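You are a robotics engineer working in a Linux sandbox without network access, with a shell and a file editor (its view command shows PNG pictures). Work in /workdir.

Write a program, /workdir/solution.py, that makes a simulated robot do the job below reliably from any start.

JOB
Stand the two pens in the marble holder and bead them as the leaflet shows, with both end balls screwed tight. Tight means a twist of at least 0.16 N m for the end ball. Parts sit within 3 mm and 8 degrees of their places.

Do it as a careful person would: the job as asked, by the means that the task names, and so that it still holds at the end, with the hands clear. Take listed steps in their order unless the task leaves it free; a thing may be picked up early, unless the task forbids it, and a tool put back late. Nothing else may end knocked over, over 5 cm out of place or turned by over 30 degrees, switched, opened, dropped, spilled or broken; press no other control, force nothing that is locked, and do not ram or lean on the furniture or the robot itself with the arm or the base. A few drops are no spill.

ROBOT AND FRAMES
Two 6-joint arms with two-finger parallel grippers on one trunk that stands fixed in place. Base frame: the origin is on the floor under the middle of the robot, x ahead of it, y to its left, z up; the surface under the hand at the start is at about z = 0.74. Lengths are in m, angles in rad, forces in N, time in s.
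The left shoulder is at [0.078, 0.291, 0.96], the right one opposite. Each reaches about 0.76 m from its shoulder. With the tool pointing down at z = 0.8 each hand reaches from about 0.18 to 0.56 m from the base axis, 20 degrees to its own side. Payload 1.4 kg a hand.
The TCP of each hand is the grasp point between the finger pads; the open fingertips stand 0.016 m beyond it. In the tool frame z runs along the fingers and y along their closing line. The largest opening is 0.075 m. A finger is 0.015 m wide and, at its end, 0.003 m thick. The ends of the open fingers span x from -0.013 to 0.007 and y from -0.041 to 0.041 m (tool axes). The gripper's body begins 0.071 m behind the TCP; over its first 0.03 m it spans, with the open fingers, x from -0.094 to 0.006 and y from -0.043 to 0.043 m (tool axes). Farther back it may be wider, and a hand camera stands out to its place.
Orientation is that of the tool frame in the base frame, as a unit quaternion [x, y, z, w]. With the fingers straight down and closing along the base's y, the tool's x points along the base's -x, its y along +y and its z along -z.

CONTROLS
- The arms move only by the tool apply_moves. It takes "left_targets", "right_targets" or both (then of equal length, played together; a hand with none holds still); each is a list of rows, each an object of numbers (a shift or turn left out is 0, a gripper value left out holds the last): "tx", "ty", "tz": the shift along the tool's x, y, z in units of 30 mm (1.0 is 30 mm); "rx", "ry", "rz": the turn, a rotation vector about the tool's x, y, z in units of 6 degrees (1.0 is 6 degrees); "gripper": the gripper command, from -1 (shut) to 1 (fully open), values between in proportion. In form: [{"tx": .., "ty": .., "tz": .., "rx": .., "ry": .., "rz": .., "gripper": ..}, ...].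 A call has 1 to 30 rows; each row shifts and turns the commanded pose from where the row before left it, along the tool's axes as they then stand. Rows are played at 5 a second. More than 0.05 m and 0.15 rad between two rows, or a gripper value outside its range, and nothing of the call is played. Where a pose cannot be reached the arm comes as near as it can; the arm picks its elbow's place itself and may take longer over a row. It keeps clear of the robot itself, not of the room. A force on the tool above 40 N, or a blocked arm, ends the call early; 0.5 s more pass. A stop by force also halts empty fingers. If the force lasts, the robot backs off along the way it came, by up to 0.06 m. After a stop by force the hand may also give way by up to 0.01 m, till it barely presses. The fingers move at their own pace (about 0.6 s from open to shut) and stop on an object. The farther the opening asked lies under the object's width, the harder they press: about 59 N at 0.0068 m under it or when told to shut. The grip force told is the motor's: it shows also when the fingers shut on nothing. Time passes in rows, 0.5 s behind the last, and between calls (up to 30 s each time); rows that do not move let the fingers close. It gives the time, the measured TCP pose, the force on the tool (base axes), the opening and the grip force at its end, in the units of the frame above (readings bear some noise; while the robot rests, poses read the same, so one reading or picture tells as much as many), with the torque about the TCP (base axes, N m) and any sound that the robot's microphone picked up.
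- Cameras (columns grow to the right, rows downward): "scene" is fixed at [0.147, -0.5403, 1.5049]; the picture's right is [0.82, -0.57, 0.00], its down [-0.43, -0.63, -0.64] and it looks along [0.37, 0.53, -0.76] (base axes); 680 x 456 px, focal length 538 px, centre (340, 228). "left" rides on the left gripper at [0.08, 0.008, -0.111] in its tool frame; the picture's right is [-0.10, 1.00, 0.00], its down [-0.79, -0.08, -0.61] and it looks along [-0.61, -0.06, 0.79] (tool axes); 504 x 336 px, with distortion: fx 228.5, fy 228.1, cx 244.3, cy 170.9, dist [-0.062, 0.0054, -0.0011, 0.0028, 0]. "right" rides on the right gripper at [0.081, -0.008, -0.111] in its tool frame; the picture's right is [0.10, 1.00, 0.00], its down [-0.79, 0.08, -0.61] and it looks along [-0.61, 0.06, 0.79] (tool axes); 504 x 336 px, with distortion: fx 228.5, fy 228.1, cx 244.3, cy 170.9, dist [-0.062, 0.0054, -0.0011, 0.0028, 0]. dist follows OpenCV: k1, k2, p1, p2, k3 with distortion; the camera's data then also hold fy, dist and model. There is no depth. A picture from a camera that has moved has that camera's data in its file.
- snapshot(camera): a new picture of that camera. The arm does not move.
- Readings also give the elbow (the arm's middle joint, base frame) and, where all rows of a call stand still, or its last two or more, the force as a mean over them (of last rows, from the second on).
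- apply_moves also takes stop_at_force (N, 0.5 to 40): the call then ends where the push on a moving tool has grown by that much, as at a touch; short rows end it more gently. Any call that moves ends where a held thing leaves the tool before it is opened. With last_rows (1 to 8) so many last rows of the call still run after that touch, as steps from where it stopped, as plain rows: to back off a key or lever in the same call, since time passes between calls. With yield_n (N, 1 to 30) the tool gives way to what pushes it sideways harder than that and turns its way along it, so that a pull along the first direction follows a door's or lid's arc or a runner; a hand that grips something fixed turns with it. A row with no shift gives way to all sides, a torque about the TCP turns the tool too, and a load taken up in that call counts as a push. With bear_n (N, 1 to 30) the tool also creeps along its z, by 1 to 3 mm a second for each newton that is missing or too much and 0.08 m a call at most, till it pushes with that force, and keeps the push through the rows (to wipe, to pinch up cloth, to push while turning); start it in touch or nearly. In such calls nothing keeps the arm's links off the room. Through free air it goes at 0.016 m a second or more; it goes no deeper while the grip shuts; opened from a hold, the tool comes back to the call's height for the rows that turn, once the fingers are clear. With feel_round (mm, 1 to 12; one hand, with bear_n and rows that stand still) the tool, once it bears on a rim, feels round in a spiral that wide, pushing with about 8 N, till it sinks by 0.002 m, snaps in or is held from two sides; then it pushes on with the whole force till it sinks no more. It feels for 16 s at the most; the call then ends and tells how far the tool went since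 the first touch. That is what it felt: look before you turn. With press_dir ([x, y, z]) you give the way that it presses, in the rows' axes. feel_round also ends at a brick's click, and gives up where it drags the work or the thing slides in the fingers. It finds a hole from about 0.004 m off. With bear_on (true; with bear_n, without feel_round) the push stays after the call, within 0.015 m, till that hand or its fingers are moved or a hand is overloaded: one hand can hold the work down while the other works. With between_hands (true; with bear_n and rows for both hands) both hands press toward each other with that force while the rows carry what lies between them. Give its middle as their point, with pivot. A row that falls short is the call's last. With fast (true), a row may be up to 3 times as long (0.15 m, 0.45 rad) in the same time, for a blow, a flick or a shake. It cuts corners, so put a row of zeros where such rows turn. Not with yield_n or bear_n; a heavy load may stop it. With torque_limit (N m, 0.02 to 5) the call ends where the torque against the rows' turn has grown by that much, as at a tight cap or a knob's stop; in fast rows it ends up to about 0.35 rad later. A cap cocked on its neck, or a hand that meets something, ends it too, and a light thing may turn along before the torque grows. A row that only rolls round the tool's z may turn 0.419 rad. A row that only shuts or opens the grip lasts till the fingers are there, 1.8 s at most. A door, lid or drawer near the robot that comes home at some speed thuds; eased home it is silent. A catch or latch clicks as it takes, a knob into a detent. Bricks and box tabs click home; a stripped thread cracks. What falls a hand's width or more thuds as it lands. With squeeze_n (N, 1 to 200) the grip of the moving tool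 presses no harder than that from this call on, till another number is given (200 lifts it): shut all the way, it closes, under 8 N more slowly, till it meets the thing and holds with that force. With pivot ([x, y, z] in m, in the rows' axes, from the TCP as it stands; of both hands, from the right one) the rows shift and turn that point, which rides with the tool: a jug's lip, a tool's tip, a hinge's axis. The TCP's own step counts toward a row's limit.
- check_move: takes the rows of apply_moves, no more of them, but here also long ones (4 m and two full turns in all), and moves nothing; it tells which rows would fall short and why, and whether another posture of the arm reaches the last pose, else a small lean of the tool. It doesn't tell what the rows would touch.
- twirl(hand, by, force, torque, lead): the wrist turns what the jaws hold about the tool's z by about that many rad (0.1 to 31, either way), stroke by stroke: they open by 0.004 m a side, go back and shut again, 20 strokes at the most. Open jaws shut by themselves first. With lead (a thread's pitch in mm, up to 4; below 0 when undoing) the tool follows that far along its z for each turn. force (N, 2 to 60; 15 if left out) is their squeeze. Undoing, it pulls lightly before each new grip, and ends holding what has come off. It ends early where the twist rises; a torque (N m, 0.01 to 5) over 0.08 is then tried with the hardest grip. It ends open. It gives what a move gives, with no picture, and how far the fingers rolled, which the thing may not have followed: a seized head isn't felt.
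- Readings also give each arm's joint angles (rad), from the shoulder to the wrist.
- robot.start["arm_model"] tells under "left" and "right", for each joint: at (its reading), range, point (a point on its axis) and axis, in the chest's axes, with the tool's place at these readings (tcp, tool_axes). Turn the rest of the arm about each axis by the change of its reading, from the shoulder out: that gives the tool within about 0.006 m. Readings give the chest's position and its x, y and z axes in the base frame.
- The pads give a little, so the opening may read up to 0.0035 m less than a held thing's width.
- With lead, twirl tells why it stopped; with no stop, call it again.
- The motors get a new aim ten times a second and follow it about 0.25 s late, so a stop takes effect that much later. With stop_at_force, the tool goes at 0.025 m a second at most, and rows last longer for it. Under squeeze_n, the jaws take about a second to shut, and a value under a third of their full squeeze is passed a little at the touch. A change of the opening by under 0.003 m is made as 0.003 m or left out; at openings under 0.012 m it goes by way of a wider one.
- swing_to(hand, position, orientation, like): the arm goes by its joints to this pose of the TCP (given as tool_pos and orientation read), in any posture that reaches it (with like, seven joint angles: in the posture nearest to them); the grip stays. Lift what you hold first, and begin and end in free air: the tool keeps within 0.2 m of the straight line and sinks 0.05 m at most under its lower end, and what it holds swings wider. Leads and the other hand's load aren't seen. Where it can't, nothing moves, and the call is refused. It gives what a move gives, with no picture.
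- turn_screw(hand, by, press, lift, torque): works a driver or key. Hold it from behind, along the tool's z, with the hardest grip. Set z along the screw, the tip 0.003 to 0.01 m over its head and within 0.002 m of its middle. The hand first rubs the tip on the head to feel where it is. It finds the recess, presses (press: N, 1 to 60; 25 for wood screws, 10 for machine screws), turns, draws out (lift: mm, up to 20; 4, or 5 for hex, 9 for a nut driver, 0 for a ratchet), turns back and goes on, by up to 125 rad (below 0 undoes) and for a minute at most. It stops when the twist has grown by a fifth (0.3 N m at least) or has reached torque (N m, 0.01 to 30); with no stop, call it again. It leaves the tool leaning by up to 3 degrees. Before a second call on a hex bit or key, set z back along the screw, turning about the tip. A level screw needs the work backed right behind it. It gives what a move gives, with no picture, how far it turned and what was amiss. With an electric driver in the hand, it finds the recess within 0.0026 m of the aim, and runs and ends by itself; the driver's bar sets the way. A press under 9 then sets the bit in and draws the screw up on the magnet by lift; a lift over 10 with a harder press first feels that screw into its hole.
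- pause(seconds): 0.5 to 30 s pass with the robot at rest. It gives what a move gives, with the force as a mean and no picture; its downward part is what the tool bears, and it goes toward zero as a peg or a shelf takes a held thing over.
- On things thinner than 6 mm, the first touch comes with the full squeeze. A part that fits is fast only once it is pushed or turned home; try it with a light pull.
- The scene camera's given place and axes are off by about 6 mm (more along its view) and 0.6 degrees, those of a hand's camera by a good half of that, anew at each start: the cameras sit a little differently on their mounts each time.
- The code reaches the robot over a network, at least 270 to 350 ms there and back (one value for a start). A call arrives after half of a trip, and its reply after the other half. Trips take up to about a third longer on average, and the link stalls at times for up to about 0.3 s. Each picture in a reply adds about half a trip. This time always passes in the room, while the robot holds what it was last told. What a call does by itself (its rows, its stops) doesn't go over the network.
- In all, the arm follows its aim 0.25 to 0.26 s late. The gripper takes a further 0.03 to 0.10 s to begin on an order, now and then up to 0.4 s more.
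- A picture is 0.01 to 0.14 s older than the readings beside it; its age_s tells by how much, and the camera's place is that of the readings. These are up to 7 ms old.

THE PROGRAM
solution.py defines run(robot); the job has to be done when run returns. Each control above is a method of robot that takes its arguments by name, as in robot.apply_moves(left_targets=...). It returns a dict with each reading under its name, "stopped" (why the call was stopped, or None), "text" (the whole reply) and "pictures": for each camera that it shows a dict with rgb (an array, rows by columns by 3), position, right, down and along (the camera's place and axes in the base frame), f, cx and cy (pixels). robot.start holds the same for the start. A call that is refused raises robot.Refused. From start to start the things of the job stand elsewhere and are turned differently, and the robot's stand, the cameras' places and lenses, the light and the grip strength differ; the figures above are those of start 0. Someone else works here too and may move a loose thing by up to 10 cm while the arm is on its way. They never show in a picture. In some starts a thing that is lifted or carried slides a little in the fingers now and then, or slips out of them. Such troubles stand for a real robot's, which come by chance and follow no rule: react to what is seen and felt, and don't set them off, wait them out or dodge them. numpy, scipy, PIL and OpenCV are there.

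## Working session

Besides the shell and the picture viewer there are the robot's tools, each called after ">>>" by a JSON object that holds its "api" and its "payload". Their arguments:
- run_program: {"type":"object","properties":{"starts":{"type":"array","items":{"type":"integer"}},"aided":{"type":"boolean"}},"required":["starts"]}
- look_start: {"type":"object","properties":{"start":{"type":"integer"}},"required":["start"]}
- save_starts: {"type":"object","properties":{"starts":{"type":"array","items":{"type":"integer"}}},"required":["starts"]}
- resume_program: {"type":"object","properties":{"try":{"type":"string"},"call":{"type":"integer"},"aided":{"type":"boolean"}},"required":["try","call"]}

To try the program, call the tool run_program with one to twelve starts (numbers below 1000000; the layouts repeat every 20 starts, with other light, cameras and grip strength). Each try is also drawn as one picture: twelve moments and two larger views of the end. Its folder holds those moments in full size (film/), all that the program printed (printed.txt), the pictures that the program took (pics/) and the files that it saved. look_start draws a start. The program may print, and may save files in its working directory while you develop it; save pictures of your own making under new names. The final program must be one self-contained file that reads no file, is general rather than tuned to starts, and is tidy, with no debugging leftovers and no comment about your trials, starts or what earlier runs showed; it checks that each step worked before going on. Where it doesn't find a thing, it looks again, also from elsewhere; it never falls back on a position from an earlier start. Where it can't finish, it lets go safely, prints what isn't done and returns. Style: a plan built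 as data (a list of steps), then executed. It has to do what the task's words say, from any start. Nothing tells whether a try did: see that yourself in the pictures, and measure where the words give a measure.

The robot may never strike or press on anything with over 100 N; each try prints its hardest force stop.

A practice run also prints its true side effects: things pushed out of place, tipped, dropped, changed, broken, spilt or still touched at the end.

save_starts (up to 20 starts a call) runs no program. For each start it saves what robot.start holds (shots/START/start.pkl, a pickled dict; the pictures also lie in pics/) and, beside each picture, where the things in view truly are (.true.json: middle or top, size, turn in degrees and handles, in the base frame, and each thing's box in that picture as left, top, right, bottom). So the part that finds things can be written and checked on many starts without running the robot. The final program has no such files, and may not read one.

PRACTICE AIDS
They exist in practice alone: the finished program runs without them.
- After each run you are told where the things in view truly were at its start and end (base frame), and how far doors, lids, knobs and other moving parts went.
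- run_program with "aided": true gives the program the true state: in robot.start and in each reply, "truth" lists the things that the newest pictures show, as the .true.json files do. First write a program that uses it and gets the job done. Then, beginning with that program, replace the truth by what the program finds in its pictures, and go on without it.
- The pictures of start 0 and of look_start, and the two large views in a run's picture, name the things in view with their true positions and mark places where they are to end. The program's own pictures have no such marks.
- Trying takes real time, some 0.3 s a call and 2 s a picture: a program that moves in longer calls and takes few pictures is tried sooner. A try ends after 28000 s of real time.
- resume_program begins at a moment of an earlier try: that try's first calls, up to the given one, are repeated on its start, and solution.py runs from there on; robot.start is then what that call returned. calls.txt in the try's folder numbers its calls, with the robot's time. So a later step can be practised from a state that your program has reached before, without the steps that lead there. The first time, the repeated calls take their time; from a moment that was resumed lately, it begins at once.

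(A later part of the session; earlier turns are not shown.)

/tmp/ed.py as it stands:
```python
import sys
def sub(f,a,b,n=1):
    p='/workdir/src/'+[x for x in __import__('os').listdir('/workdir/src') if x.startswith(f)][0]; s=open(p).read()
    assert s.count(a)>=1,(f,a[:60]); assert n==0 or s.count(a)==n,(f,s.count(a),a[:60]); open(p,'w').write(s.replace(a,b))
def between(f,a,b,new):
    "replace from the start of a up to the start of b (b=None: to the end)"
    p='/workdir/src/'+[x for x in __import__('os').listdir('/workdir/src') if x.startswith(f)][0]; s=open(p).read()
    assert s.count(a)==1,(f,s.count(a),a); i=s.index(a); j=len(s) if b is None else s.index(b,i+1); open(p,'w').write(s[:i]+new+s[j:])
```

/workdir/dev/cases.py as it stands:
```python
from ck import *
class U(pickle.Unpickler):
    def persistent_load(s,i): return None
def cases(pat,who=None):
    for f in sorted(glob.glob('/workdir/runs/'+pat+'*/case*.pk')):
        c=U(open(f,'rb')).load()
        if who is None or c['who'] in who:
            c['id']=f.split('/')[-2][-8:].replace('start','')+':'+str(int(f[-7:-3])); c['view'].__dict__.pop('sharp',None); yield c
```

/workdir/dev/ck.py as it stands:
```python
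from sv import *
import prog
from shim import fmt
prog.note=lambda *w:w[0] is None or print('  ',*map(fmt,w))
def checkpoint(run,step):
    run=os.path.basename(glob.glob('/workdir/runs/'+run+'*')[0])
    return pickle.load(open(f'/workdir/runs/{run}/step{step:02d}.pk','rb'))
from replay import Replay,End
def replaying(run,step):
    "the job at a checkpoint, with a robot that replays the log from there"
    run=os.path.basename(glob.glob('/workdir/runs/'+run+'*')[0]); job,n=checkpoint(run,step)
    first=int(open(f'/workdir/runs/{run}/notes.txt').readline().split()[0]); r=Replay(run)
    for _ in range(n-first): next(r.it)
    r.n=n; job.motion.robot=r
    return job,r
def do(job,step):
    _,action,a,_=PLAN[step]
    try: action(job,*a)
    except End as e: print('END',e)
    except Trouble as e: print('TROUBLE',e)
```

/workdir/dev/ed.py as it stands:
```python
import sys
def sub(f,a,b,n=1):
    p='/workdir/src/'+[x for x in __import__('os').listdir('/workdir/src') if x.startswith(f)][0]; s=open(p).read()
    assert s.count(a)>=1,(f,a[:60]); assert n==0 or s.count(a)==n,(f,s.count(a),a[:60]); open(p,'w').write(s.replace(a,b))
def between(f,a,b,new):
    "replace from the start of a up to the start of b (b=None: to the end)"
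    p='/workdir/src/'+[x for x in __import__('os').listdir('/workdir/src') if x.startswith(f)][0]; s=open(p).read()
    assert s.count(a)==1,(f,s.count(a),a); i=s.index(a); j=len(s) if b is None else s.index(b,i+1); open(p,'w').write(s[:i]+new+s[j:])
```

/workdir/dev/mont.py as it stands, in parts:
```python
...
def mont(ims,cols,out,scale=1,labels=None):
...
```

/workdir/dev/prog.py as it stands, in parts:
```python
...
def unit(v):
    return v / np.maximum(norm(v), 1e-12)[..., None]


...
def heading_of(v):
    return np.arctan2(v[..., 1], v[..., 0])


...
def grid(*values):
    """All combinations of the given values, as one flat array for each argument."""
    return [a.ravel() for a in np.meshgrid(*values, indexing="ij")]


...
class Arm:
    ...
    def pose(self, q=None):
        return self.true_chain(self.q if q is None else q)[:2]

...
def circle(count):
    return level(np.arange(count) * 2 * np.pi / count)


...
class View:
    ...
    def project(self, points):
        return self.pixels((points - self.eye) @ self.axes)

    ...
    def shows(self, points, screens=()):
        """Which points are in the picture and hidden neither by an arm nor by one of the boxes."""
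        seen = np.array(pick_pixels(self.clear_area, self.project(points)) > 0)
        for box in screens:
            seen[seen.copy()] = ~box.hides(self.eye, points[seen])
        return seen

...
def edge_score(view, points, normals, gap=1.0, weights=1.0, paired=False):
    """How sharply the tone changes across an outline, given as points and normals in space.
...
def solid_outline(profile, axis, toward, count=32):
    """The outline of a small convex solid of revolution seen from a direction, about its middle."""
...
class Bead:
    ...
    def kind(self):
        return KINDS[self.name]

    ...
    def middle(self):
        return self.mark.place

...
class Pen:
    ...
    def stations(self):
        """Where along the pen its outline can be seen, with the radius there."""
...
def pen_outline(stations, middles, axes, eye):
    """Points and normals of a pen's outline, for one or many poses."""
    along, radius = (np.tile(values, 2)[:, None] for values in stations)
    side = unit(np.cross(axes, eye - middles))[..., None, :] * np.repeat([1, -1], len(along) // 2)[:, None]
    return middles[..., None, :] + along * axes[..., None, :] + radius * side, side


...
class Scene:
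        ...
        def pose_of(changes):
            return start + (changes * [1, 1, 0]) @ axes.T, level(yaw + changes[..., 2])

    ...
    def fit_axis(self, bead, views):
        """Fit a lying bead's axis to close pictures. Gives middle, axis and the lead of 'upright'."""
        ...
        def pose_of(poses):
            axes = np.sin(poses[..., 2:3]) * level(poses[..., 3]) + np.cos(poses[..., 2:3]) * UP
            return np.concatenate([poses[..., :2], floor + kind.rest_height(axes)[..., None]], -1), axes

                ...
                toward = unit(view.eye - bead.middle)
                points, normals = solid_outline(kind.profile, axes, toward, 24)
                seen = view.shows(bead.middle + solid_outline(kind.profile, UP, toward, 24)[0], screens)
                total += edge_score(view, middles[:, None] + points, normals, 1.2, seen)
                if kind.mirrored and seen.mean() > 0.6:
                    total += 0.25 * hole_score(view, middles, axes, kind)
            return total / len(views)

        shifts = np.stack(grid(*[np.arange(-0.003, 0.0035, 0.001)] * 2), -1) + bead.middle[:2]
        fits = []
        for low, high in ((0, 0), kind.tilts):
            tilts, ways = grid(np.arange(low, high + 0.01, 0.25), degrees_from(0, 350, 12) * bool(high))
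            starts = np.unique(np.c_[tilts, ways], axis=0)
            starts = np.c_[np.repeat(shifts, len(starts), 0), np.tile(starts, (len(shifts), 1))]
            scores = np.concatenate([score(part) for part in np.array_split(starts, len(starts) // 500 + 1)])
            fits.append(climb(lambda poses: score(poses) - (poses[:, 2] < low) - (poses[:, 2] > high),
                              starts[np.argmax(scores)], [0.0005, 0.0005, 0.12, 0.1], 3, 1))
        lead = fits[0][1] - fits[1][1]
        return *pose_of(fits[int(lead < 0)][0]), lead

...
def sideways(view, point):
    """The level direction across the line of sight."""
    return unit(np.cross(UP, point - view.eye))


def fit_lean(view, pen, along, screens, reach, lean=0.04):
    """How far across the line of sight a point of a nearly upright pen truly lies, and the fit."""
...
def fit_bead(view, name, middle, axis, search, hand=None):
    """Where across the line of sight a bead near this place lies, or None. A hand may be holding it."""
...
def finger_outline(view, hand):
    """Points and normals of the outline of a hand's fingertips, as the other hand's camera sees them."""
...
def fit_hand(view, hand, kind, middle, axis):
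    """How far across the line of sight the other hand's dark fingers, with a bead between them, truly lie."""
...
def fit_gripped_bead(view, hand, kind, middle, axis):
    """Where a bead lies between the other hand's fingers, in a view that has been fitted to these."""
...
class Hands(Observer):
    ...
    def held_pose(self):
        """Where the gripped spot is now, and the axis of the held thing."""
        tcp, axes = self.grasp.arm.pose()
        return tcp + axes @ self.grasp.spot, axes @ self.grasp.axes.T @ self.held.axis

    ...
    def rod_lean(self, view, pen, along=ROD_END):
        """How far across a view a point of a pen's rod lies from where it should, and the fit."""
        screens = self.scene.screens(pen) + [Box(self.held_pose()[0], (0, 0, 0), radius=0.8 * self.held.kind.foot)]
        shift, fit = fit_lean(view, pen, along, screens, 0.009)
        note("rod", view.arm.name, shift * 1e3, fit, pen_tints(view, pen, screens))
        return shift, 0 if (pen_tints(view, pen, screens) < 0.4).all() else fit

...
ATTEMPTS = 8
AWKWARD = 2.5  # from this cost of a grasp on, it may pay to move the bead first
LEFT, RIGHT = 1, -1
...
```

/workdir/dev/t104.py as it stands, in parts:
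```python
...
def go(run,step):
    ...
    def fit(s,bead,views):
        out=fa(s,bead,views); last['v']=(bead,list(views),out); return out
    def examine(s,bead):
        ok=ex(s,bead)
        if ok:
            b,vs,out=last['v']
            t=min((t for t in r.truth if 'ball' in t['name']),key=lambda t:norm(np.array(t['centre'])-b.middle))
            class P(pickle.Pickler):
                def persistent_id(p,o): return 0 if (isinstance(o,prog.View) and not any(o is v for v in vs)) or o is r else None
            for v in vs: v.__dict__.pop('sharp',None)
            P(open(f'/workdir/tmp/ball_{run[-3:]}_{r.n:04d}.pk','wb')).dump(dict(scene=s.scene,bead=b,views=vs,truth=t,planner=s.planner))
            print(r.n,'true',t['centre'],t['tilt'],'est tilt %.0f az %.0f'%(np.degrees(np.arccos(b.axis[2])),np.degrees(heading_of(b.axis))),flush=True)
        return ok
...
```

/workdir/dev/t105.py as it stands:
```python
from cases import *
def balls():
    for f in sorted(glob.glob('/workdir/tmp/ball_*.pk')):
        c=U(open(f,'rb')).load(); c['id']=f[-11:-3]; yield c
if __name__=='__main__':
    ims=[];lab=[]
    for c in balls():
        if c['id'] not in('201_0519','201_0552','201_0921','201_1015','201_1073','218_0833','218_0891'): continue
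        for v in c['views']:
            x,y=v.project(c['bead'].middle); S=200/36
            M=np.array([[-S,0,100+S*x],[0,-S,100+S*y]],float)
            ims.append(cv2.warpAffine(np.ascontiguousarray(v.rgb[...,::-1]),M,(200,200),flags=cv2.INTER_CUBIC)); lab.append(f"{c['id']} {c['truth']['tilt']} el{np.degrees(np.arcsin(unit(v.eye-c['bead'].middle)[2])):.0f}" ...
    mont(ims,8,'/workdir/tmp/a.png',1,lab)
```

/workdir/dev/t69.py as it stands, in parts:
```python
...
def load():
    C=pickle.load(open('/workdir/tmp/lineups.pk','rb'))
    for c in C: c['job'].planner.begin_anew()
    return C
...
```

>>> {"api": "resume_program", "payload": {"try": "051_start201", "call": 507, "aided": true}}

```text
start 201: the program ran to its end; ended at 1158 s after 141 calls; force stops 0; side effects: none; picture: runs/053_start201/film.png
truly, at the start (base frame, m): marble pen holder middle [0.445, 0.016, 0.768], turned 82.0 degrees; beadable pen middle [0.277, 0.068, 0.758], turned 179.0 degrees; round bead middle [0.521, 0.038, 0.748], turned -33.0 degrees; disc bead middle [0.346, 0.259, 0.759], turned -92.0 degrees; melon bead middle [0.229, -0.011, 0.748], turned -112.0 degrees; disc bead middle [0.315, -0.092, 0.759], turned -90.0 degrees; round bead middle [0.233, 0.23, 0.748], turned 178.0 degrees; beadable pen middle [0.331, 0.066, 0.758], turned -1.0 degrees; round bead middle [0.4, 0.167, 0.748], turned 136.0 degrees; hexagon bead middle [0.275, -0.05, 0.748], turned 103.0 degrees; barrel bead middle [0.389, 0.261, 0.758], turned 26.0 degrees; hexagon bead middle [0.497, -0.192, 0.748], turned -109.0 degrees; end ball middle [0.265, 0.329, 0.749], turned 145.0 degrees; end ball middle [0.379, -0.059, 0.747], turned 176.0 degrees; letter tile middle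 [0.328, -0.44, 0.769], turned -90.0 degrees; letter tile middle [0.282, -0.44, 0.769], turned -90.0 degrees
truly, at the end (base frame, m): marble pen holder middle [0.445, 0.016, 0.768], turned 82.0 degrees; beadable pen middle [0.45, 0.052, 0.827], turned -50.0 degrees; round bead middle [0.451, 0.051, 0.844], turned 47.0 degrees; disc bead middle [0.451, 0.052, 0.88], turned -94.0 degrees; melon bead middle [0.451, 0.052, 0.868], turned -142.0 degrees; disc bead middle [0.451, 0.051, 0.856], turned -29.0 degrees; round bead middle [0.451, 0.051, 0.892], turned 149.0 degrees; beadable pen middle [0.44, -0.02, 0.827], turned -42.0 degrees; round bead middle [0.44, -0.02, 0.844], turned 153.0 degrees; hexagon bead middle [0.44, -0.02, 0.86], turned 144.0 degrees; barrel bead middle [0.44, -0.02, 0.876], turned -24.0 degrees; hexagon bead middle [0.439, -0.02, 0.892], turned 23.0 degrees; end ball middle [0.265, 0.329, 0.749], turned 145.0 degrees; end ball middle [0.451, 0.052, 0.912], turned -135.0 degrees; letter tile middle [0.328, -0.44, 0.769], turned -90.0 degrees; letter tile middle [0.374, -0.44, 0.769], turned -90.0 degrees
Both pens stand beaded in the holder, with their end balls tight.
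```

```bash
cd /workdir/dev; python3 - <<'E'
from ed import *
sub('p8','AWKWARD = 2.5','AWKWARD = 2.0')
E
grep -E "fetch|picked|examined" ../runs/053_start201/notes.txt | cut -c1-100; grep -nE "PRINT|CHECKPOINT" ../runs/051_start205/notes.txt ../runs/051_start210/notes.txt ../runs/051_start218/notes.txt| grep -B1 PRINT | cut -c1-150; grep -E "CHECKPOINT|lowered|again" ../runs/051_start205/notes.txt | cut -c1-110
```

```text
519 899 examined end ball [0.374 -0.057 0.747] [0.124 -0.969 0.212] -0.101 4
519 899 fetch None 1.44
530 918 picked end ball right [3 -0 10] 13.4
546 955 examined end ball [0.342 0.001 0.747] [-0.231 0.28 -0.932] -0.0191 4
546 955 fetch None 12.2
560 987 picked end ball right [0.9 -0 13.4] 13.7
576 1022 examined end ball [0.321 -0.226 0.748] [-0.454 0.873 0.18] -0.115 4
576 1022 fetch None 0.521
590 1049 picked end ball left [1.5 0 12.7] 13.4
606 1092 examined end ball [0.343 -0.001 0.751] [0 0 1] 0.0285 3
606 1092 fetch 0.000963 None
620 1114 picked end ball left [0.2 -0 8.4] 13.4
../runs/051_start205/notes.txt:313:453 768 CHECKPOINT 11 cpu 51
../runs/051_start205/notes.txt:319:472 805 PRINT Trouble: the fingers met something on the way down.
../runs/051_start205/notes.txt:327:497 859 PRINT Trouble: the fingers met something on the way down.
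--
../runs/051_start205/notes.txt:679:1317 2475 CHECKPOINT 20 cpu 89
../runs/051_start205/notes.txt:688:1333 2496 PRINT Both pens stand beaded in the holder, with their end balls tight.
--
../runs/051_start210/notes.txt:50:105 220 CHECKPOINT 7 cpu 32
../runs/051_start210/notes.txt:53:119 257 PRINT Trouble: the pink round is no longer where it was.
--
../runs/051_start210/notes.txt:471:1062 2046 CHECKPOINT 20 cpu 76
../runs/051_start210/notes.txt:480:1077 2066 PRINT Both pens stand beaded in the holder, with their end balls tight.
--
../runs/051_start218/notes.txt:403:822 1540 CHECKPOINT 18 cpu 59
../runs/051_start218/notes.txt:413:904 1724 PRINT Trouble: the right hand does not hold the end ball.
--
../runs/051_start218/notes.txt:515:1297 2459 CHECKPOINT 20 cpu 98
../runs/051_start218/notes.txt:524:1312 2480 PRINT Both pens stand beaded in the holder, with their end balls tight.
0 0 CHECKPOINT 0 cpu 0
44 77 CHECKPOINT 1 cpu 21
47 101 CHECKPOINT 2 cpu 21
47 101 CHECKPOINT 3 cpu 21
65 138 CHECKPOINT 4 cpu 27
65 138 CHECKPOINT 5 cpu 31
91 192 CHECKPOINT 6 cpu 33
123 250 CHECKPOINT 7 cpu 34
189 380 lowered 1.09 [-1 0.9 1.1] [0.2 0.7 -34.9]
198 389 CHECKPOINT 8 cpu 39
235 448 lowered 29.7 [-3.7 -0.2 -0.1] [0.1 0 -6.3]
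236 450 again 29.6 [1.1 -1.3 1.8] [0.8 1.5 -6.4]
249 461 lowered 30 [1.8 -0.9 1.6] [-0.2 0.2 -6]
250 463 again 29.1 [0.6 -0.5 0.4] [0.1 0.1 -6.9]
264 476 lowered 1.03 [-1.3 -0.7 0.9] [-0.3 -0.8 -35]
276 487 lowered 29.7 [-3.8 -0.2 0.1] [1.1 0.8 -6.3]
277 489 again 29 [-4.7 -0.8 1.4] [0.9 -0 -7]
283 495 lowered 29.8 [-1.8 0.6 -0.5] [-0 -0.7 -6.2]
284 496 again 28.9 [-5.7 -0.5 0.3] [0.5 -0.9 -7.1]
293 504 lowered 29.4 [-3.1 0.4 -1] [0.2 -0.5 -6.6]
294 506 again 29.2 [-3.6 -0.3 -0.1] [0.5 -0 -6.8]
307 518 lowered 29.6 [-5.1 0.9 0.6] [0.6 -0.3 -6.4]
308 520 again 29.2 [-4.7 0.3 0.1] [1 0.1 -6.8]
318 530 lowered 1.46 [-0.8 0.7 0.4] [0.2 -0.7 -34.5]
328 539 CHECKPOINT 9 cpu 43
367 616 lowered 0.121 [-0.1 0 0.5] [0.4 -0.7 -35.9]
377 626 CHECKPOINT 10 cpu 46
444 760 lowered 0.428 [0.1 -0.1 -0.4] [-1.6 -0.5 -35.6]
453 768 CHECKPOINT 11 cpu 51
540 941 lowered 17.9 [-1.5 -0.2 0.9] [1.1 1.2 -11.1]
541 943 again -0.256 [-2.3 0.1 0.3] [0.6 -3.1 -29.3]
559 960 lowered 17.8 [-0.7 -0.1 -2.3] [1.4 0.9 -11.2]
561 963 again -0.478 [0 -1.1 0.5] [-0.7 0.1 -29.5]
581 983 lowered 1.93 [-0.4 -0.2 1] [0.7 0.2 -27.1]
594 995 CHECKPOINT 12 cpu 58
646 1097 lowered -0.214 [1.3 -0.3 1.3] [0.3 0 -36.2]
656 1106 CHECKPOINT 13 cpu 62
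688 1176 lowered 1.08 [-0.2 0.2 1] [0.7 -0 -34.9]
697 1184 CHECKPOINT 14 cpu 64
761 1295 lowered 29.8 [-2.8 -0.7 0.9] [1 0.2 -6.2]
762 1297 again 28.6 [-2.9 -0.1 0.5] [2.9 0.8 -7.4]
774 1308 lowered 1.45 [0.2 0 1.7] [-0.2 0.9 -34.5]
784 1318 CHECKPOINT 15 cpu 69
857 1451 lowered 0.158 [0.4 -0.3 1.3] [-0.4 0.9 -28.8]
869 1462 CHECKPOINT 16 cpu 76
902 1522 lowered 4.06 [-2.2 0.7 -0.7] [-0.2 0.7 -11.9]
903 1523 again 4.07 [-5.5 -0.3 -0.1] [-0.3 1.5 -11.9]
911 1531 CHECKPOINT 17 cpu 78
1080 1943 CHECKPOINT 18 cpu 81
1136 2049 lowered 2.95 [0.2 -0.2 1.2] [1.6 0.4 -13.1]
1145 2058 CHECKPOINT 19 cpu 86
1317 2475 CHECKPOINT 20 cpu 89
```

```bash
cd /workdir/dev; sed -i "s#/workdir/tmp/ball_{run\[-3:\]}_#/workdir/tmp/ball_{run[-3:] if run[:3]!='053' else '053'}_#; s#last\['v'\]=(bead,list(views),out)#last['v']=(bead,list(views),out); print('   prior',bead.middle*1e3,out[0]*1e3,out[1],out[2])#" t104.py; sed -i 's/AWKWARD = 2.0/AWKWARD = 2.0/' ../src/p8_job.py; python3 t104.py 053_start201:16 2>&1 | cut -c1-150; cat > t110.py <<'E'
from t105 import *
ims=[];lab=[]
for c in balls():
    if c['id'] not in('053_0519','053_0546','201_0519'): continue
    S,b,vs=c['scene'],c['bead'],c['views']; 
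    b0=b.middle.copy(); b.mark.place=b0-0.003*b.axis*[1,1,0]; m,a,l=S.fit_axis(b,vs); b.mark.place=b0; print(c['id'],b.middle*1e3,b.axis,m*1e3,a,l,c['truth'])
    for v in vs:
        x,y=v.project(b.middle); K=300/40
        M=np.array([[-K,0,150+K*x],[0,-K,150+K*y]],float)
        im=cv2.warpAffine(np.ascontiguousarray(v.rgb[...,::-1]),M,(300,300),flags=cv2.INTER_CUBIC)
        for mm,aa,col in((b.middle,b.axis,(255,0,0)),(m,a,(0,0,255))):
            for p in v.project(mm+solid_outline(b.kind.profile,aa,unit(v.eye-mm))[0]): cv2.circle(im,(M@np.r_[p,1]).round().astype(int),2,col,-1)
        ims.append(im); lab.append(c['id'])
mont(ims,4,'/workdir/tmp/a.png',1,lab)
E
python3 t110.py
```

```text
053_start201:16
   prior [373.63 -58.15 747.89] [373.55 -54.32 747.27] [ 0.09 -0.35 -0.93] -0.02280593
   prior [373.68 -57.96 747.72] [373.43 -56.72 747.45] [-0.15 -0.98  0.11] -0.044320047
   prior [373.68 -57.93 747.68] [374.18 -56.61 747.48] [ 0.12 -0.97  0.21] -0.10066718
519 true [0.379, -0.059, 0.747] 93 est tilt 78 az -83
Traceback (most recent call last):
  File "/workdir/dev/t104.py", line 30, in <module>
    for a in sys.argv[1:]: print(a); go(a.split(':')[0],int(a.split(':')[1]))
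                                     ~~^^^^^^^^^^^^^^^^^^^^^^^^^^^^^^^^^^^^^^
  File "/workdir/dev/t104.py", line 27, in go
    try: job.attempt(PLAN[step])
         ~~~~~~~~~~~^^^^^^^^^^^^
  File "/workdir/dev/prog.py", line 2862, in attempt
    step.action(self, *step.arguments)
    ~~~~~~~~~~~^^^^^^^^^^^^^^^^^^^^^^^
  File "/workdir/dev/prog.py", line 2809, in thread
    self.fetch(name, pen)
    ~~~~~~~~~~^^^^^^^^^^^
  File "/workdir/dev/prog.py", line 2801, in fetch
    self.move_bead(bead, transfer)
    ~~~~~~~~~~~~~~^^^^^^^^^^^^^^^^
TypeError: go.<locals>.move() missing 2 required positional arguments: 'put' and 'place'
053_0519 [373.88 -56.9  747.33] [ 0.12 -0.97  0.21] [374.01 -53.86 747.48] [0.02 1.   0.07] -0.122403026 {'name': 'end ball', 'centre': [0.379, -0.059, 0.747], 'size': [0.015, 0.015, 0.018], 'yaw': 176.0, 'tilt': 93, 'foot_top_z': [0.736, 0.758]}
201_0519 [373.45 -53.08 747.26] [0.   1.   0.02] [373.29 -53.45 747.48] [0.   1.   0.07] -0.12963843 {'name': 'end ball', 'centre': [0.379, -0.059, 0.747], 'size': [0.015, 0.015, 0.018], 'yaw': 176.0, 'tilt': 93, 'foot_top_z': [0.736, 0.758]}
```

View /workdir/tmp/a.png

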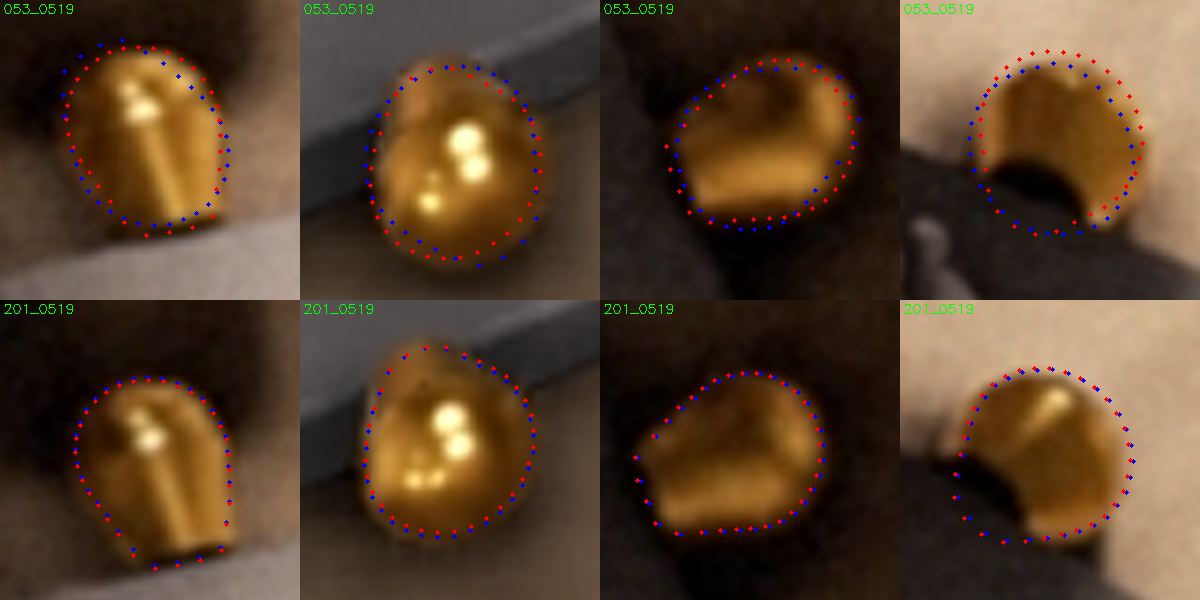

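```bash
cd /workdir/dev; python3 - <<'E'
from ed import *
sub('p4','''np.arange(-0.003, 0.0035, 0.001)] * 2), -1) + bead.middle[:2]''','''np.arange(-0.004, 0.0045, 0.001)] * 2), -1) + bead.middle[:2]''')
sub('p4','''            starts = np.c_[np.repeat(shifts, len(starts), 0), np.tile(starts, (len(shifts), 1))]
''','''            starts = np.c_[np.repeat(shifts, len(starts), 0), np.tile(starts, (len(shifts), 1))]
            starts[:, :2] += (kind.foot - kind.height / 2) * pose_of(starts)[1][:, :2]
''')
E
cat > t106.py <<'E'
from t105 import *
rng=np.random.default_rng(1)
for c in list(balls())[int(sys.argv[1])::2]:
    S,b,vs=c['scene'],c['bead'],c['views']; t0=time.time()
    b0=b.middle.copy(); out=[]
    for k in range(5):
        b.mark.place=b0-0.002*b.axis*[1,1,0]+rng.normal(0,.0013,3)*[1,1,0]; out.append(S.fit_axis(b,vs))
    print(c['id'],c['truth']['tilt'],' | '.join('%3.0f %4.0f %.2f'%(np.degrees(np.arccos(a[2])),np.degrees(heading_of(a)),l) for m,a,l in out),'%.1f'%((time.time()-t0)/5))
E
python3 -c "import sv"; python3 t106.py 0 > ../tmp/o1.txt 2>&1 & sleep 3; python3 t106.py 1; wait; cat ../tmp/o1.txt
```

```text
141_0613 93  73   86 -0.09 |  74  -85 -0.10 |  75  -85 -0.10 |  75  -85 -0.10 |  74  -86 -0.10 0.7
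141_0672 73  74   55 -0.11 |  74   55 -0.11 |  74   55 -0.11 |  77   51 -0.11 |  74   56 -0.11 0.7
201_0519 93  84   90 -0.13 |  84   90 -0.13 |  86   90 -0.13 |  84   90 -0.13 |  84   90 -0.13 0.6
201_0585 74  80   32 -0.16 |  79   32 -0.16 |  79   29 -0.16 |  80   31 -0.16 |  80   32 -0.17 0.6
201_0850 73  76 -141 -0.14 |  76 -141 -0.14 |  83 -142 -0.14 |  83 -142 -0.14 |  80 -144 -0.14 0.7
201_0921 132 126 -153 -0.11 | 123 -152 -0.11 | 126 -152 -0.11 | 126 -155 -0.11 | 126 -153 -0.11 0.6
201_0986 132 116  144 -0.07 | 115  144 -0.07 | 116  144 -0.07 | 116  144 -0.07 | 116  145 -0.07 0.7
201_1044 132 135   34 -0.10 | 132   36 -0.10 | 132   34 -0.10 | 134   34 -0.10 | 133   34 -0.10 0.7
201_1106 132 133   51 -0.10 | 130   54 -0.10 | 131   54 -0.10 | 133   52 -0.10 | 132   52 -0.10 0.7
201_1165 74  73  -44 -0.14 |  73  -46 -0.14 |  73  -46 -0.15 |  73  -46 -0.14 |  73  -44 -0.15 0.7
201_1226 0   0    0 0.03 |   0    0 0.03 |   0    0 0.03 |   0    0 0.03 |   0    0 0.03 0.4
218_0864 73  75  -44 -0.13 |  75  -42 -0.13 |  73  -44 -0.13 |  75  -42 -0.13 |  74  -43 -0.13 0.7
218_0923 73  76 -178 -0.13 |  79  180 -0.13 |  77 -178 -0.13 |  77 -178 -0.13 |  77 -178 -0.13 0.7
053_0519 93  95   82 -0.12 |  95   82 -0.13 |  93   83 -0.13 |  91   82 -0.12 |  94   82 -0.12 0.7
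141_0641 73  73   41 -0.12 |  73   44 -0.12 |  73   41 -0.12 |  73   42 -0.12 |  73   43 -0.12 0.7
141_0703 73  74   50 -0.13 |  76   52 -0.13 |  76   50 -0.13 |  74   49 -0.13 |  74   52 -0.13 0.7
201_0552 73  73   50 -0.12 |  73   50 -0.12 |  73   48 -0.12 |  73   48 -0.13 |  73   48 -0.13 0.6
201_0609 0   0    0 0.04 |   0    0 0.04 |   0    0 0.04 |   0    0 0.04 |   0    0 0.04 0.4
201_0886 73  73   32 -0.13 |  75   32 -0.13 |  76   31 -0.13 |  73   32 -0.13 |  74   32 -0.13 0.7
201_0950 73  73  -40 -0.09 |  73  -40 -0.09 |  73  -40 -0.09 |  73  -40 -0.09 |  73  -40 -0.09 0.7
201_1015 132 119   39 -0.09 | 119   38 -0.09 | 120   37 -0.09 | 121   39 -0.09 | 120   37 -0.09 0.7
201_1073 132 123   28 -0.10 | 123   29 -0.09 | 123   27 -0.09 | 123   28 -0.09 | 128   25 -0.09 0.7
201_1136 73  76  -18 -0.12 |  75  -18 -0.12 |  74  -18 -0.12 |  74  -18 -0.12 |  75  -17 -0.12 0.6
201_1202 73  73  145 -0.10 |  75  141 -0.10 |  76  142 -0.10 |  73  145 -0.10 |  76  140 -0.10 0.7
218_0833 93  94   92 -0.12 | 100   90 -0.12 | 100   89 -0.12 |  96   94 -0.12 |  96   93 -0.12 0.7
218_0891 73  78    1 -0.13 |  80    1 -0.12 |  80    0 -0.13 |  80    0 -0.13 |  80    2 -0.13 0.7
218_0948 0   0    0 0.02 |   0    0 0.02 |   0    0 0.02 |   0    0 0.02 |   0    0 0.02 0.3
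```

```bash
cd /workdir/dev; sed -n '/CHECKPOINT 8/,/CHECKPOINT 9/p' ../runs/051_start205/notes.txt | grep -v stopped | cut -c1-110 | head -120
```

```text
198 389 CHECKPOINT 8 cpu 39
198 389 STEP thread gold white disc 1
204 402 examined white disc [0.361 -0.092 0.759] [0 0 1] 0.0798 2
216 422 picked white disc right [-0.9 -0 9] 15.8
216 422 watched 0.343 0 30.2 4
219 433 rod right -2.76 0.376 [1 0.867]
220 433 rod left 0.912 0.46 [1 1]
223 436 bead white disc right 1 0.483 1 [-0.422 0.008 -0.385]
223 436 rod right -1.34 0.385 [1 1]
223 436 hand [3.1 -1.1 -3.6] 0.984 [1 0.6 -0.5]
223 436 rod left -2.93 0.478 [1 1]
223 436 line up [-4.3 -4.9 -1.2]
226 438 bead white disc right 1 0.472 1 [-0.423 0.007 -0.383]
226 438 rod right -3.99 0.411 [0.933 1]
226 438 hand [2.8 -1.1 -3.5] 0.961 [1.1 0.7 -0.5]
226 438 rod left -2.66 0.469 [1 1]
226 438 line up [-0.5 -4 1]
229 440 bead white disc right 1 0.486 1 [-0.481 -0.033 -0.464]
229 440 rod right -3.7 0.403 [1 1]
229 440 hand [3 -1.1 -3.4] 0.955 [1.3 0.7 -0.5]
229 440 rod left -3 0.475 [1 1]
229 440 line up [-1.3 -0.8 0.6]
234 447 before [-0.3 -0.2 -5] [0.864 0.504 -0]
235 448 lowered 29.7 [-3.7 -0.2 -0.1] [0.1 0 -6.3]
236 450 again 29.6 [1.1 -1.3 1.8] [0.8 1.5 -6.4]
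240 452 bead white disc right 1 0.476 1 [-0.44 -0.091 -0.464]
240 452 rod right -3.9 0.413 [1 1]
240 452 hand [3.1 -1 -3] 0.971 [1.9 1.1 -0.7]
240 452 rod left 0.209 0.456 [1 1]
240 452 line up [2.6 2 -0.4]
243 454 bead white disc right 1 0.475 1 [-0.473 0.081 -0.385]
243 454 rod right -2.75 0.417 [1 1]
243 454 hand [3.3 -1 -3] 0.969 [1.2 0.7 -0.4]
243 454 rod left -0.084 0.457 [1 1]
243 454 line up [0.6 2.4 -0.9]
246 456 bead white disc right 1 0.477 1 [-0.32 -0.137 -0.385]
246 456 rod right -2.47 0.44 [1 1]
246 456 hand [3.8 -1.1 -3.2] 0.953 [0.897 0.519 -0.52]
246 456 rod left -0.684 0.458 [1 1]
246 456 line up [0.2 1.1 0.3]
248 460 before [0 0.4 -4.7] [0.864 0.504 -0]
249 461 lowered 30 [1.8 -0.9 1.6] [-0.2 0.2 -6]
250 463 again 29.1 [0.6 -0.5 0.4] [0.1 0.1 -6.9]
254 465 bead white disc right 1 0.472 1 [-0.502 -0.002 -0.463]
254 465 rod right -3.3 0.428 [1 1]
254 465 hand [3.3 -1.1 -3.5] 0.959 [1.2 0.7 -0.3]
254 465 rod left -2.58 0.451 [1 1]
254 465 line up [-3.3 -2.7 -1.3]
258 468 bead white disc right 1 0.479 1 [-0.481 -0.032 -0.463]
258 468 rod right -4.46 0.397 [1 1]
258 468 hand [3 -1 -2.8] 0.965 [1.1 0.7 -0.5]
258 468 rod left -2.42 0.454 [1 1]
258 468 line up [-0.4 -2 -0.6]
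261 470 bead white disc right 1 0.495 1 [-0.501 -0.004 -0.464]
261 470 rod right -4.76 0.43 [1 0.933]
261 470 hand [3.1 -1.1 -3.4] 0.962 [1.2 0.7 -0.5]
261 470 rod left -2.51 0.44 [1 1]
261 470 line up [-0.078 0.271 0.209]
263 474 before [-0.1 -0.1 -5.7] [0.864 0.504 -0]
264 476 lowered 1.03 [-1.3 -0.7 0.9] [-0.3 -0.8 -35]
265 476 bead white disc right 1 0.426 1 [-0.595 0.123 -0.462]
265 476 rod right -1.9 0.525 [1 1]
265 476 through right 3.17
266 476 hand [2.9 -0.5 -3.2] 0.83 [1.2 0.7 -0.9]
266 476 rod left 0.919 0.539 [1 1]
266 476 through left 2.48
270 480 bead white disc right 1 0.476 1 [-0.502 0.082 -0.412]
270 480 rod right -1.88 0.428 [1 1]
270 480 hand [3.3 -1.1 -3.2] 0.945 [1.006 0.583 -0.631]
270 480 rod left 1.02 0.449 [1 1]
270 480 line up [3.9 6.7 0.4]
274 484 bead white disc right 1 0.485 1 [-0.393 0.05 -0.333]
274 484 rod right -1.67 0.434 [1 1]
274 484 hand [3.4 -1.1 -3.1] 0.981 [1.2 0.7 -0.3]
274 484 rod left 0.492 0.458 [1 1]
274 484 line up [0.437 0.038 -0.347]
275 486 before [0.3 -0.1 -5.1] [0.864 0.504 -0]
276 487 lowered 29.7 [-3.8 -0.2 0.1] [1.1 0.8 -6.3]
277 489 again 29 [-4.7 -0.8 1.4] [0.9 -0 -7]
280 490 bead white disc right 1 0.477 1 [-0.423 0.007 -0.385]
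280 490 rod right -0.84 0.437 [1 1]
280 490 hand [4 -1 -2.4] 0.963 [1.3 0.7 -0.5]
280 490 rod left 0.324 0.448 [1 1]
280 490 line up [0 0.8 1.9]
282 493 before [0.3 0.2 -4.9] [0.864 0.504 -0]
283 495 lowered 29.8 [-1.8 0.6 -0.5] [-0 -0.7 -6.2]
284 496 again 28.9 [-5.7 -0.5 0.3] [0.5 -0.9 -7.1]
287 497 bead white disc right 1 0.467 1 [-0.346 -0.026 -0.329]
287 497 rod right -1.97 0.44 [1 0.933]
287 497 hand [3.4 -1 -2.9] 0.953 [1.1 0.6 -0.5]
287 497 rod left 2.93 0.453 [1 1]
287 497 line up [3.5 0.3 1.5]
290 500 bead white disc right 1 0.488 1 [-0.474 0.081 -0.384]
290 500 rod right -2.12 0.425 [1 0.933]
290 500 hand [3.4 -1 -3.1] 0.968 [1.1 0.7 -0.5]
290 500 rod left 2.77 0.439 [1 1]
290 500 line up [0.005 -0.388 -0.146]
292 503 before [0.3 -0.2 -4.6] [0.864 0.504 -0]
293 504 lowered 29.4 [-3.1 0.4 -1] [0.2 -0.5 -6.6]
294 506 again 29.2 [-3.6 -0.3 -0.1] [0.5 -0 -6.8]
298 508 bead white disc right 1 0.479 1 [-0.473 0.083 -0.385]
298 508 rod right -0.602 0.437 [1 1]
298 508 hand [3.8 -1.2 -3.6] 0.97 [1.1 0.6 -0.4]
298 508 rod left 0.312 0.453 [1 1]
298 508 line up [-2.6 -0.2 0.5]
301 510 bead white disc right 1 0.472 1 [-0.422 0.007 -0.385]
301 510 rod right -1.44 0.448 [1 1]
301 510 hand [3.4 -1 -2.9] 0.975 [1.4 0.8 -0.7]
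301 510 rod left 0.89 0.45 [1 1]
301 510 line up [-0.182 -0.818 -0.146]
306 517 before [0.3 0 -5] [0.864 0.504 -0]
307 518 lowered 29.6 [-5.1 0.9 0.6] [0.6 -0.3 -6.4]
308 520 again 29.2 [-4.7 0.3 0.1] [1 0.1 -6.8]
312 522 bead white disc right 1 0.473 1 [-0.423 0.006 -0.384]
312 522 rod right -1.48 0.447 [1 1]
312 522 hand [3.8 -1.1 -3.3] 0.97 [1.1 0.7 -0.5]
312 522 rod left 2.72 0.459 [1 1]
312 522 line up [2.4 0.8 1]
315 524 bead white disc right 1 0.489 1 [-0.384 0.033 -0.331]
315 524 rod right -1.1 0.436 [1 1]
```

```bash
cd /workdir/dev; cat > t111.py <<'E'
from cases import *
ims=[];lab=[]; run=sys.argv[1]; half=float(sys.argv[3]) if len(sys.argv)>3 else 30
prog.note=lambda *w:None
for call in map(int,sys.argv[2].split(',')):
    c=U(open(f'/workdir/runs/{run}/case{call:04d}.pk','rb')).load(); job,v=c['job'],c['view']; v.__dict__.pop('sharp',None)
    pen=job.scene.pens[c['step'][0]]; arm=job.grasp.arm; pose=job.held_pose()
    if v.arm is arm: m=fit_bead(v,job.held.name,*pose,.004,arm)
    else:
        sh,fit=fit_hand(v,arm,job.held.kind,*pose); v.eye=v.eye-sh; m=fit_gripped_bead(v,arm,job.held.kind,*pose)
    s,fit=job.rod_lean(v,pen)
    x,y=v.project(pose[0]-0.008*UP); K=400/(2*half); M=np.array([[-K,0,200+K*x],[0,-K,200+K*y]],float)
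    im=cv2.warpAffine(np.ascontiguousarray(v.rgb[...,::-1]),M,(400,400),flags=cv2.INTER_CUBIC)
    def dots(P,col):
        for p in v.project(P): cv2.circle(im,(M@np.r_[p,1]).round().astype(int),1,col,-1)
    dots(m+solid_outline(job.held.kind.profile,pose[1],unit(v.eye-m))[0],(0,0,255))
    for k in(-1,1): dots(pen.at(ROD_END-np.linspace(0,.01,4)[:,None])+(s+k*ROD_RADIUS)*sideways(v,pen.middle),(0,255,0))
    if v.arm is not arm: dots(finger_outline(v,arm)[0],(255,128,0))
    ims.append(im); lab.append(f'{call} {v.arm.name}')
mont(ims,4,'/workdir/tmp/a.png',1,lab)
E
python3 t111.py 051_start205 228,229,245,246,260,261,314,315 26
```

```text
(no output)
```

View /workdir/tmp/a.png

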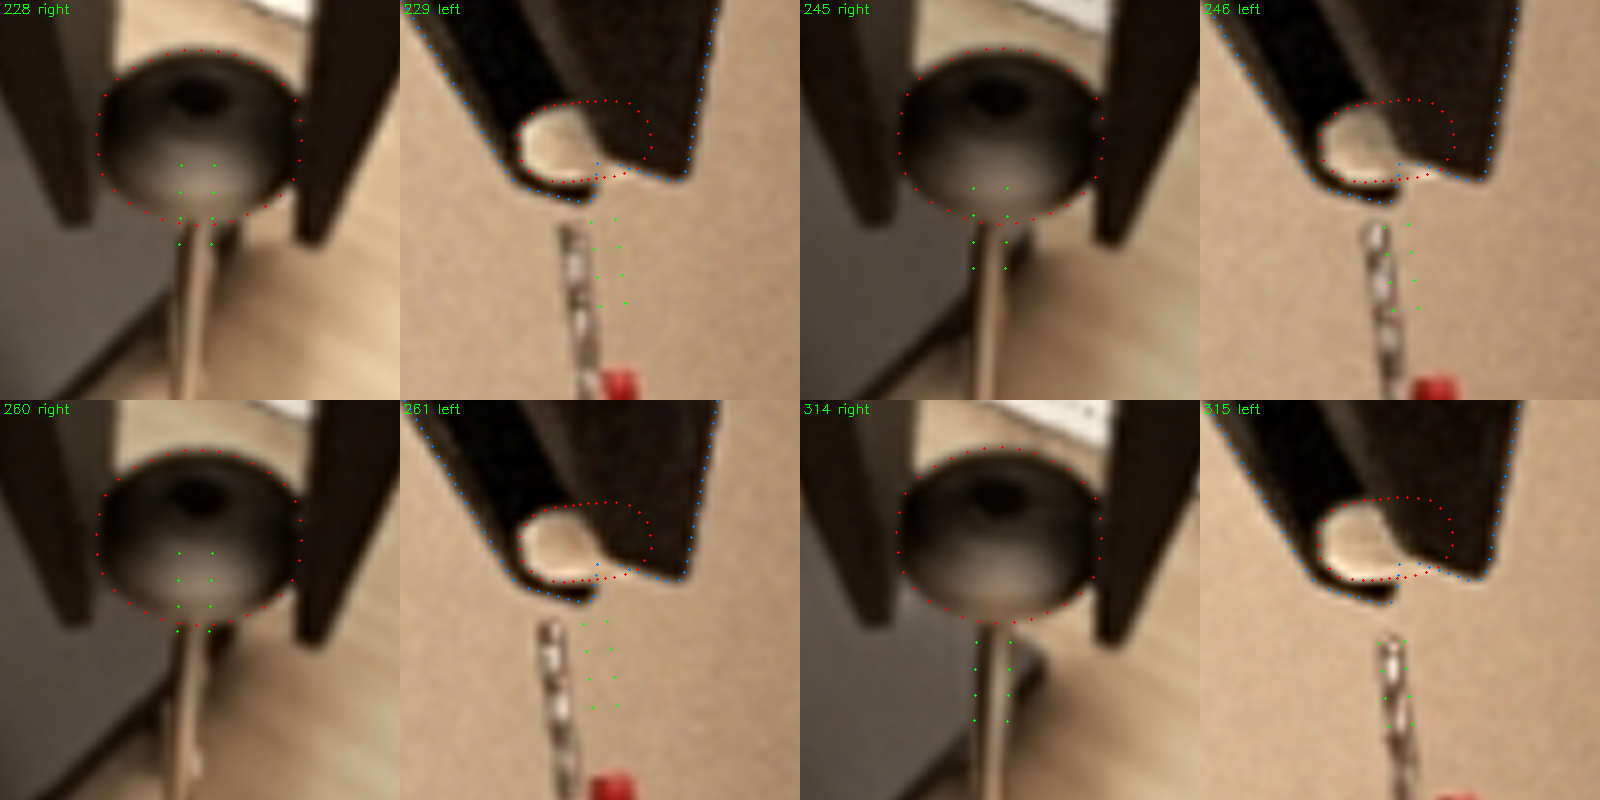

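```bash
cd /workdir/dev; cat > t112.py <<'E'
from cases import *
ims=[];lab=[]; run=sys.argv[1]
prog.note=lambda *w:None
for call in map(int,sys.argv[2].split(',')):
    c=U(open(f'/workdir/runs/{run}/case{call:04d}.pk','rb')).load(); job,v=c['job'],c['view']; v.__dict__.pop('sharp',None)
    pen=job.scene.pens[c['step'][0]]; arm=job.grasp.arm; pose=job.held_pose()
    if v.arm is not arm:
        sh,fit=fit_hand(v,arm,job.held.kind,*pose); v.eye=v.eye-sh
    screens = job.scene.screens(pen) + [Box(pose[0], (0, 0, 0), radius=0.8 * job.held.kind.foot)]
    st=pen.stations(); side=sideways(v,pen.middle); P,N=pen_outline(st,pen.middle,pen.axis,v.eye); lev=np.tile([np.ones_like(st[0]),st[0]-ROD_END],2)
    seen=v.shows(P,screens)
    a,b=np.arange(-.012,.0121,.0003),np.arange(-.12,.121,.004); ch=np.stack(grid(a,b),-1)
    sc=edge_score(v,P+(ch@lev)[...,None]*side,N,1.0,seen,True)/seen.mean(); best=ch[np.argmax(sc)]
    print(call,'wide',best*1e3,sc.max(),'now',fit_lean(v,pen,ROD_END,screens,.009))
    x,y=v.project(pen.at(.03)); K=400/190; M=np.array([[-K,0,200+K*x],[0,-K,200+K*y]],float)
    im=cv2.warpAffine(np.ascontiguousarray(v.rgb[...,::-1]),M,(400,400),flags=cv2.INTER_CUBIC)
    for p in v.project((P+(best@lev)[:,None]*side)[seen])[::2]: cv2.circle(im,(M@np.r_[p,1]).round().astype(int),1,(0,255,0),-1)
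    ims.append(im); lab.append(f'{call}')
    S=sc.reshape(len(a),len(b)); ims.append(cv2.resize(cv2.applyColorMap((np.clip(S/.6,0,1)*255).astype(np.uint8),cv2.COLORMAP_JET),(400,400),interpolation=0)); lab.append('')
mont(ims,4,'/workdir/tmp/a.png',1,lab)
E
python3 t112.py 051_start205 229,246,261,315
```

```text
229 wide [ -3. -44.] 0.475104128205499 now (np.float64(-0.0029999999999999996), np.float64(0.475309387195942))
246 wide [ -0.9 -16. ] 0.4567684991793199 now (np.float64(-0.0006839999999999999), np.float64(0.4575910209254785))
261 wide [ 0.9 -4. ] 0.44230014153502206 now (np.float64(-0.0025103999999999994), np.float64(0.43973198058930313))
315 wide [ 2.4 20. ] 0.4581308126449585 now (np.float64(0.0026327999999999994), np.float64(0.4558223161432478))
```

View /workdir/tmp/a.png

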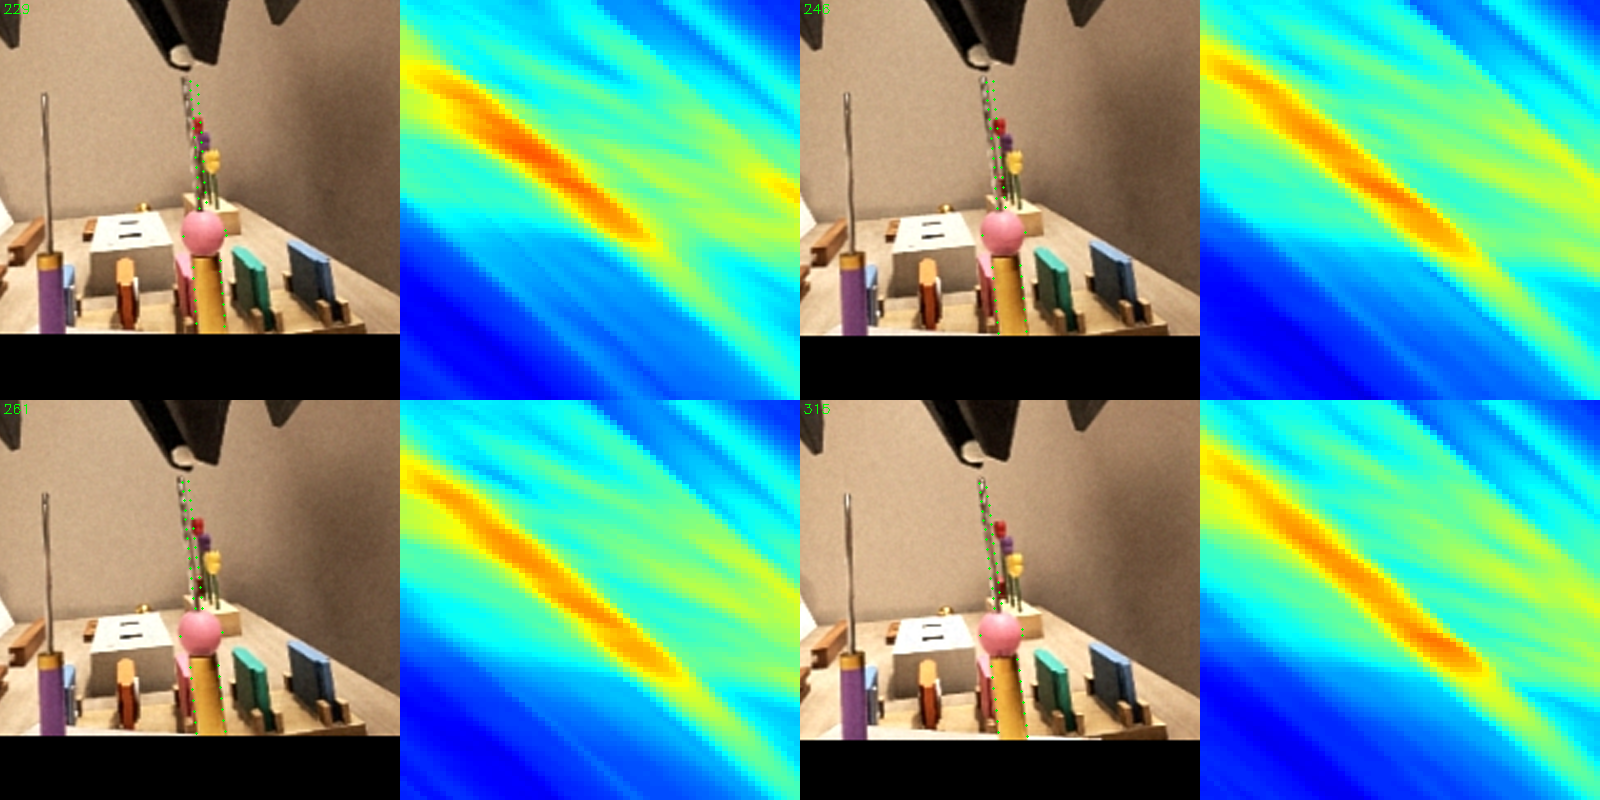

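```bash
cd /workdir/dev; cat > t113.py <<'E'
"collects the rod cases, light"
from cases import *
prog.note=lambda *w:None
out=[]
for pat in sys.argv[2:]:
  for c in cases(pat,('line_up','misses')):
    job,v=c['job'],c['view']
    if not job.held or isinstance(job.held,Pen): continue
    pen=job.scene.pens[c['step'][0]]; arm=job.grasp.arm; pose=job.held_pose()
    if not hasattr(v,'other_arm'): continue
    if v.arm is not arm:
        sh,fit=fit_hand(v,arm,job.held.kind,*pose); v.eye=v.eye-sh
    screens = job.scene.screens(pen) + [Box(pose[0], (0, 0, 0), radius=0.8 * job.held.kind.foot)]
    along=ROD_END if c['who']=='line_up' else pose[0][2]-STANDING
    v.clear_area; v.__dict__.pop('sharp',None); v.__dict__.pop('open_area',None)
    out.append(dict(id=c['id'],view=v,pen=pen,screens=screens,along=along,own=v.arm is arm,who=c['who']))
pickle.dump(out,open(f'/workdir/tmp/rods{sys.argv[1]}.pk','wb')); print(len(out))
E
python3 -c "import sv"; python3 t113.py 0 050 051_start20 & sleep 3; python3 t113.py 1 051_start21 049; wait; ls -la ../tmp/rods*
```

```text
375
795
-rw-r--r-- 1 agent agent 257991244 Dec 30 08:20 ../tmp/rods0.pk
-rw-r--r-- 1 agent agent 547930915 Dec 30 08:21 ../tmp/rods1.pk
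```

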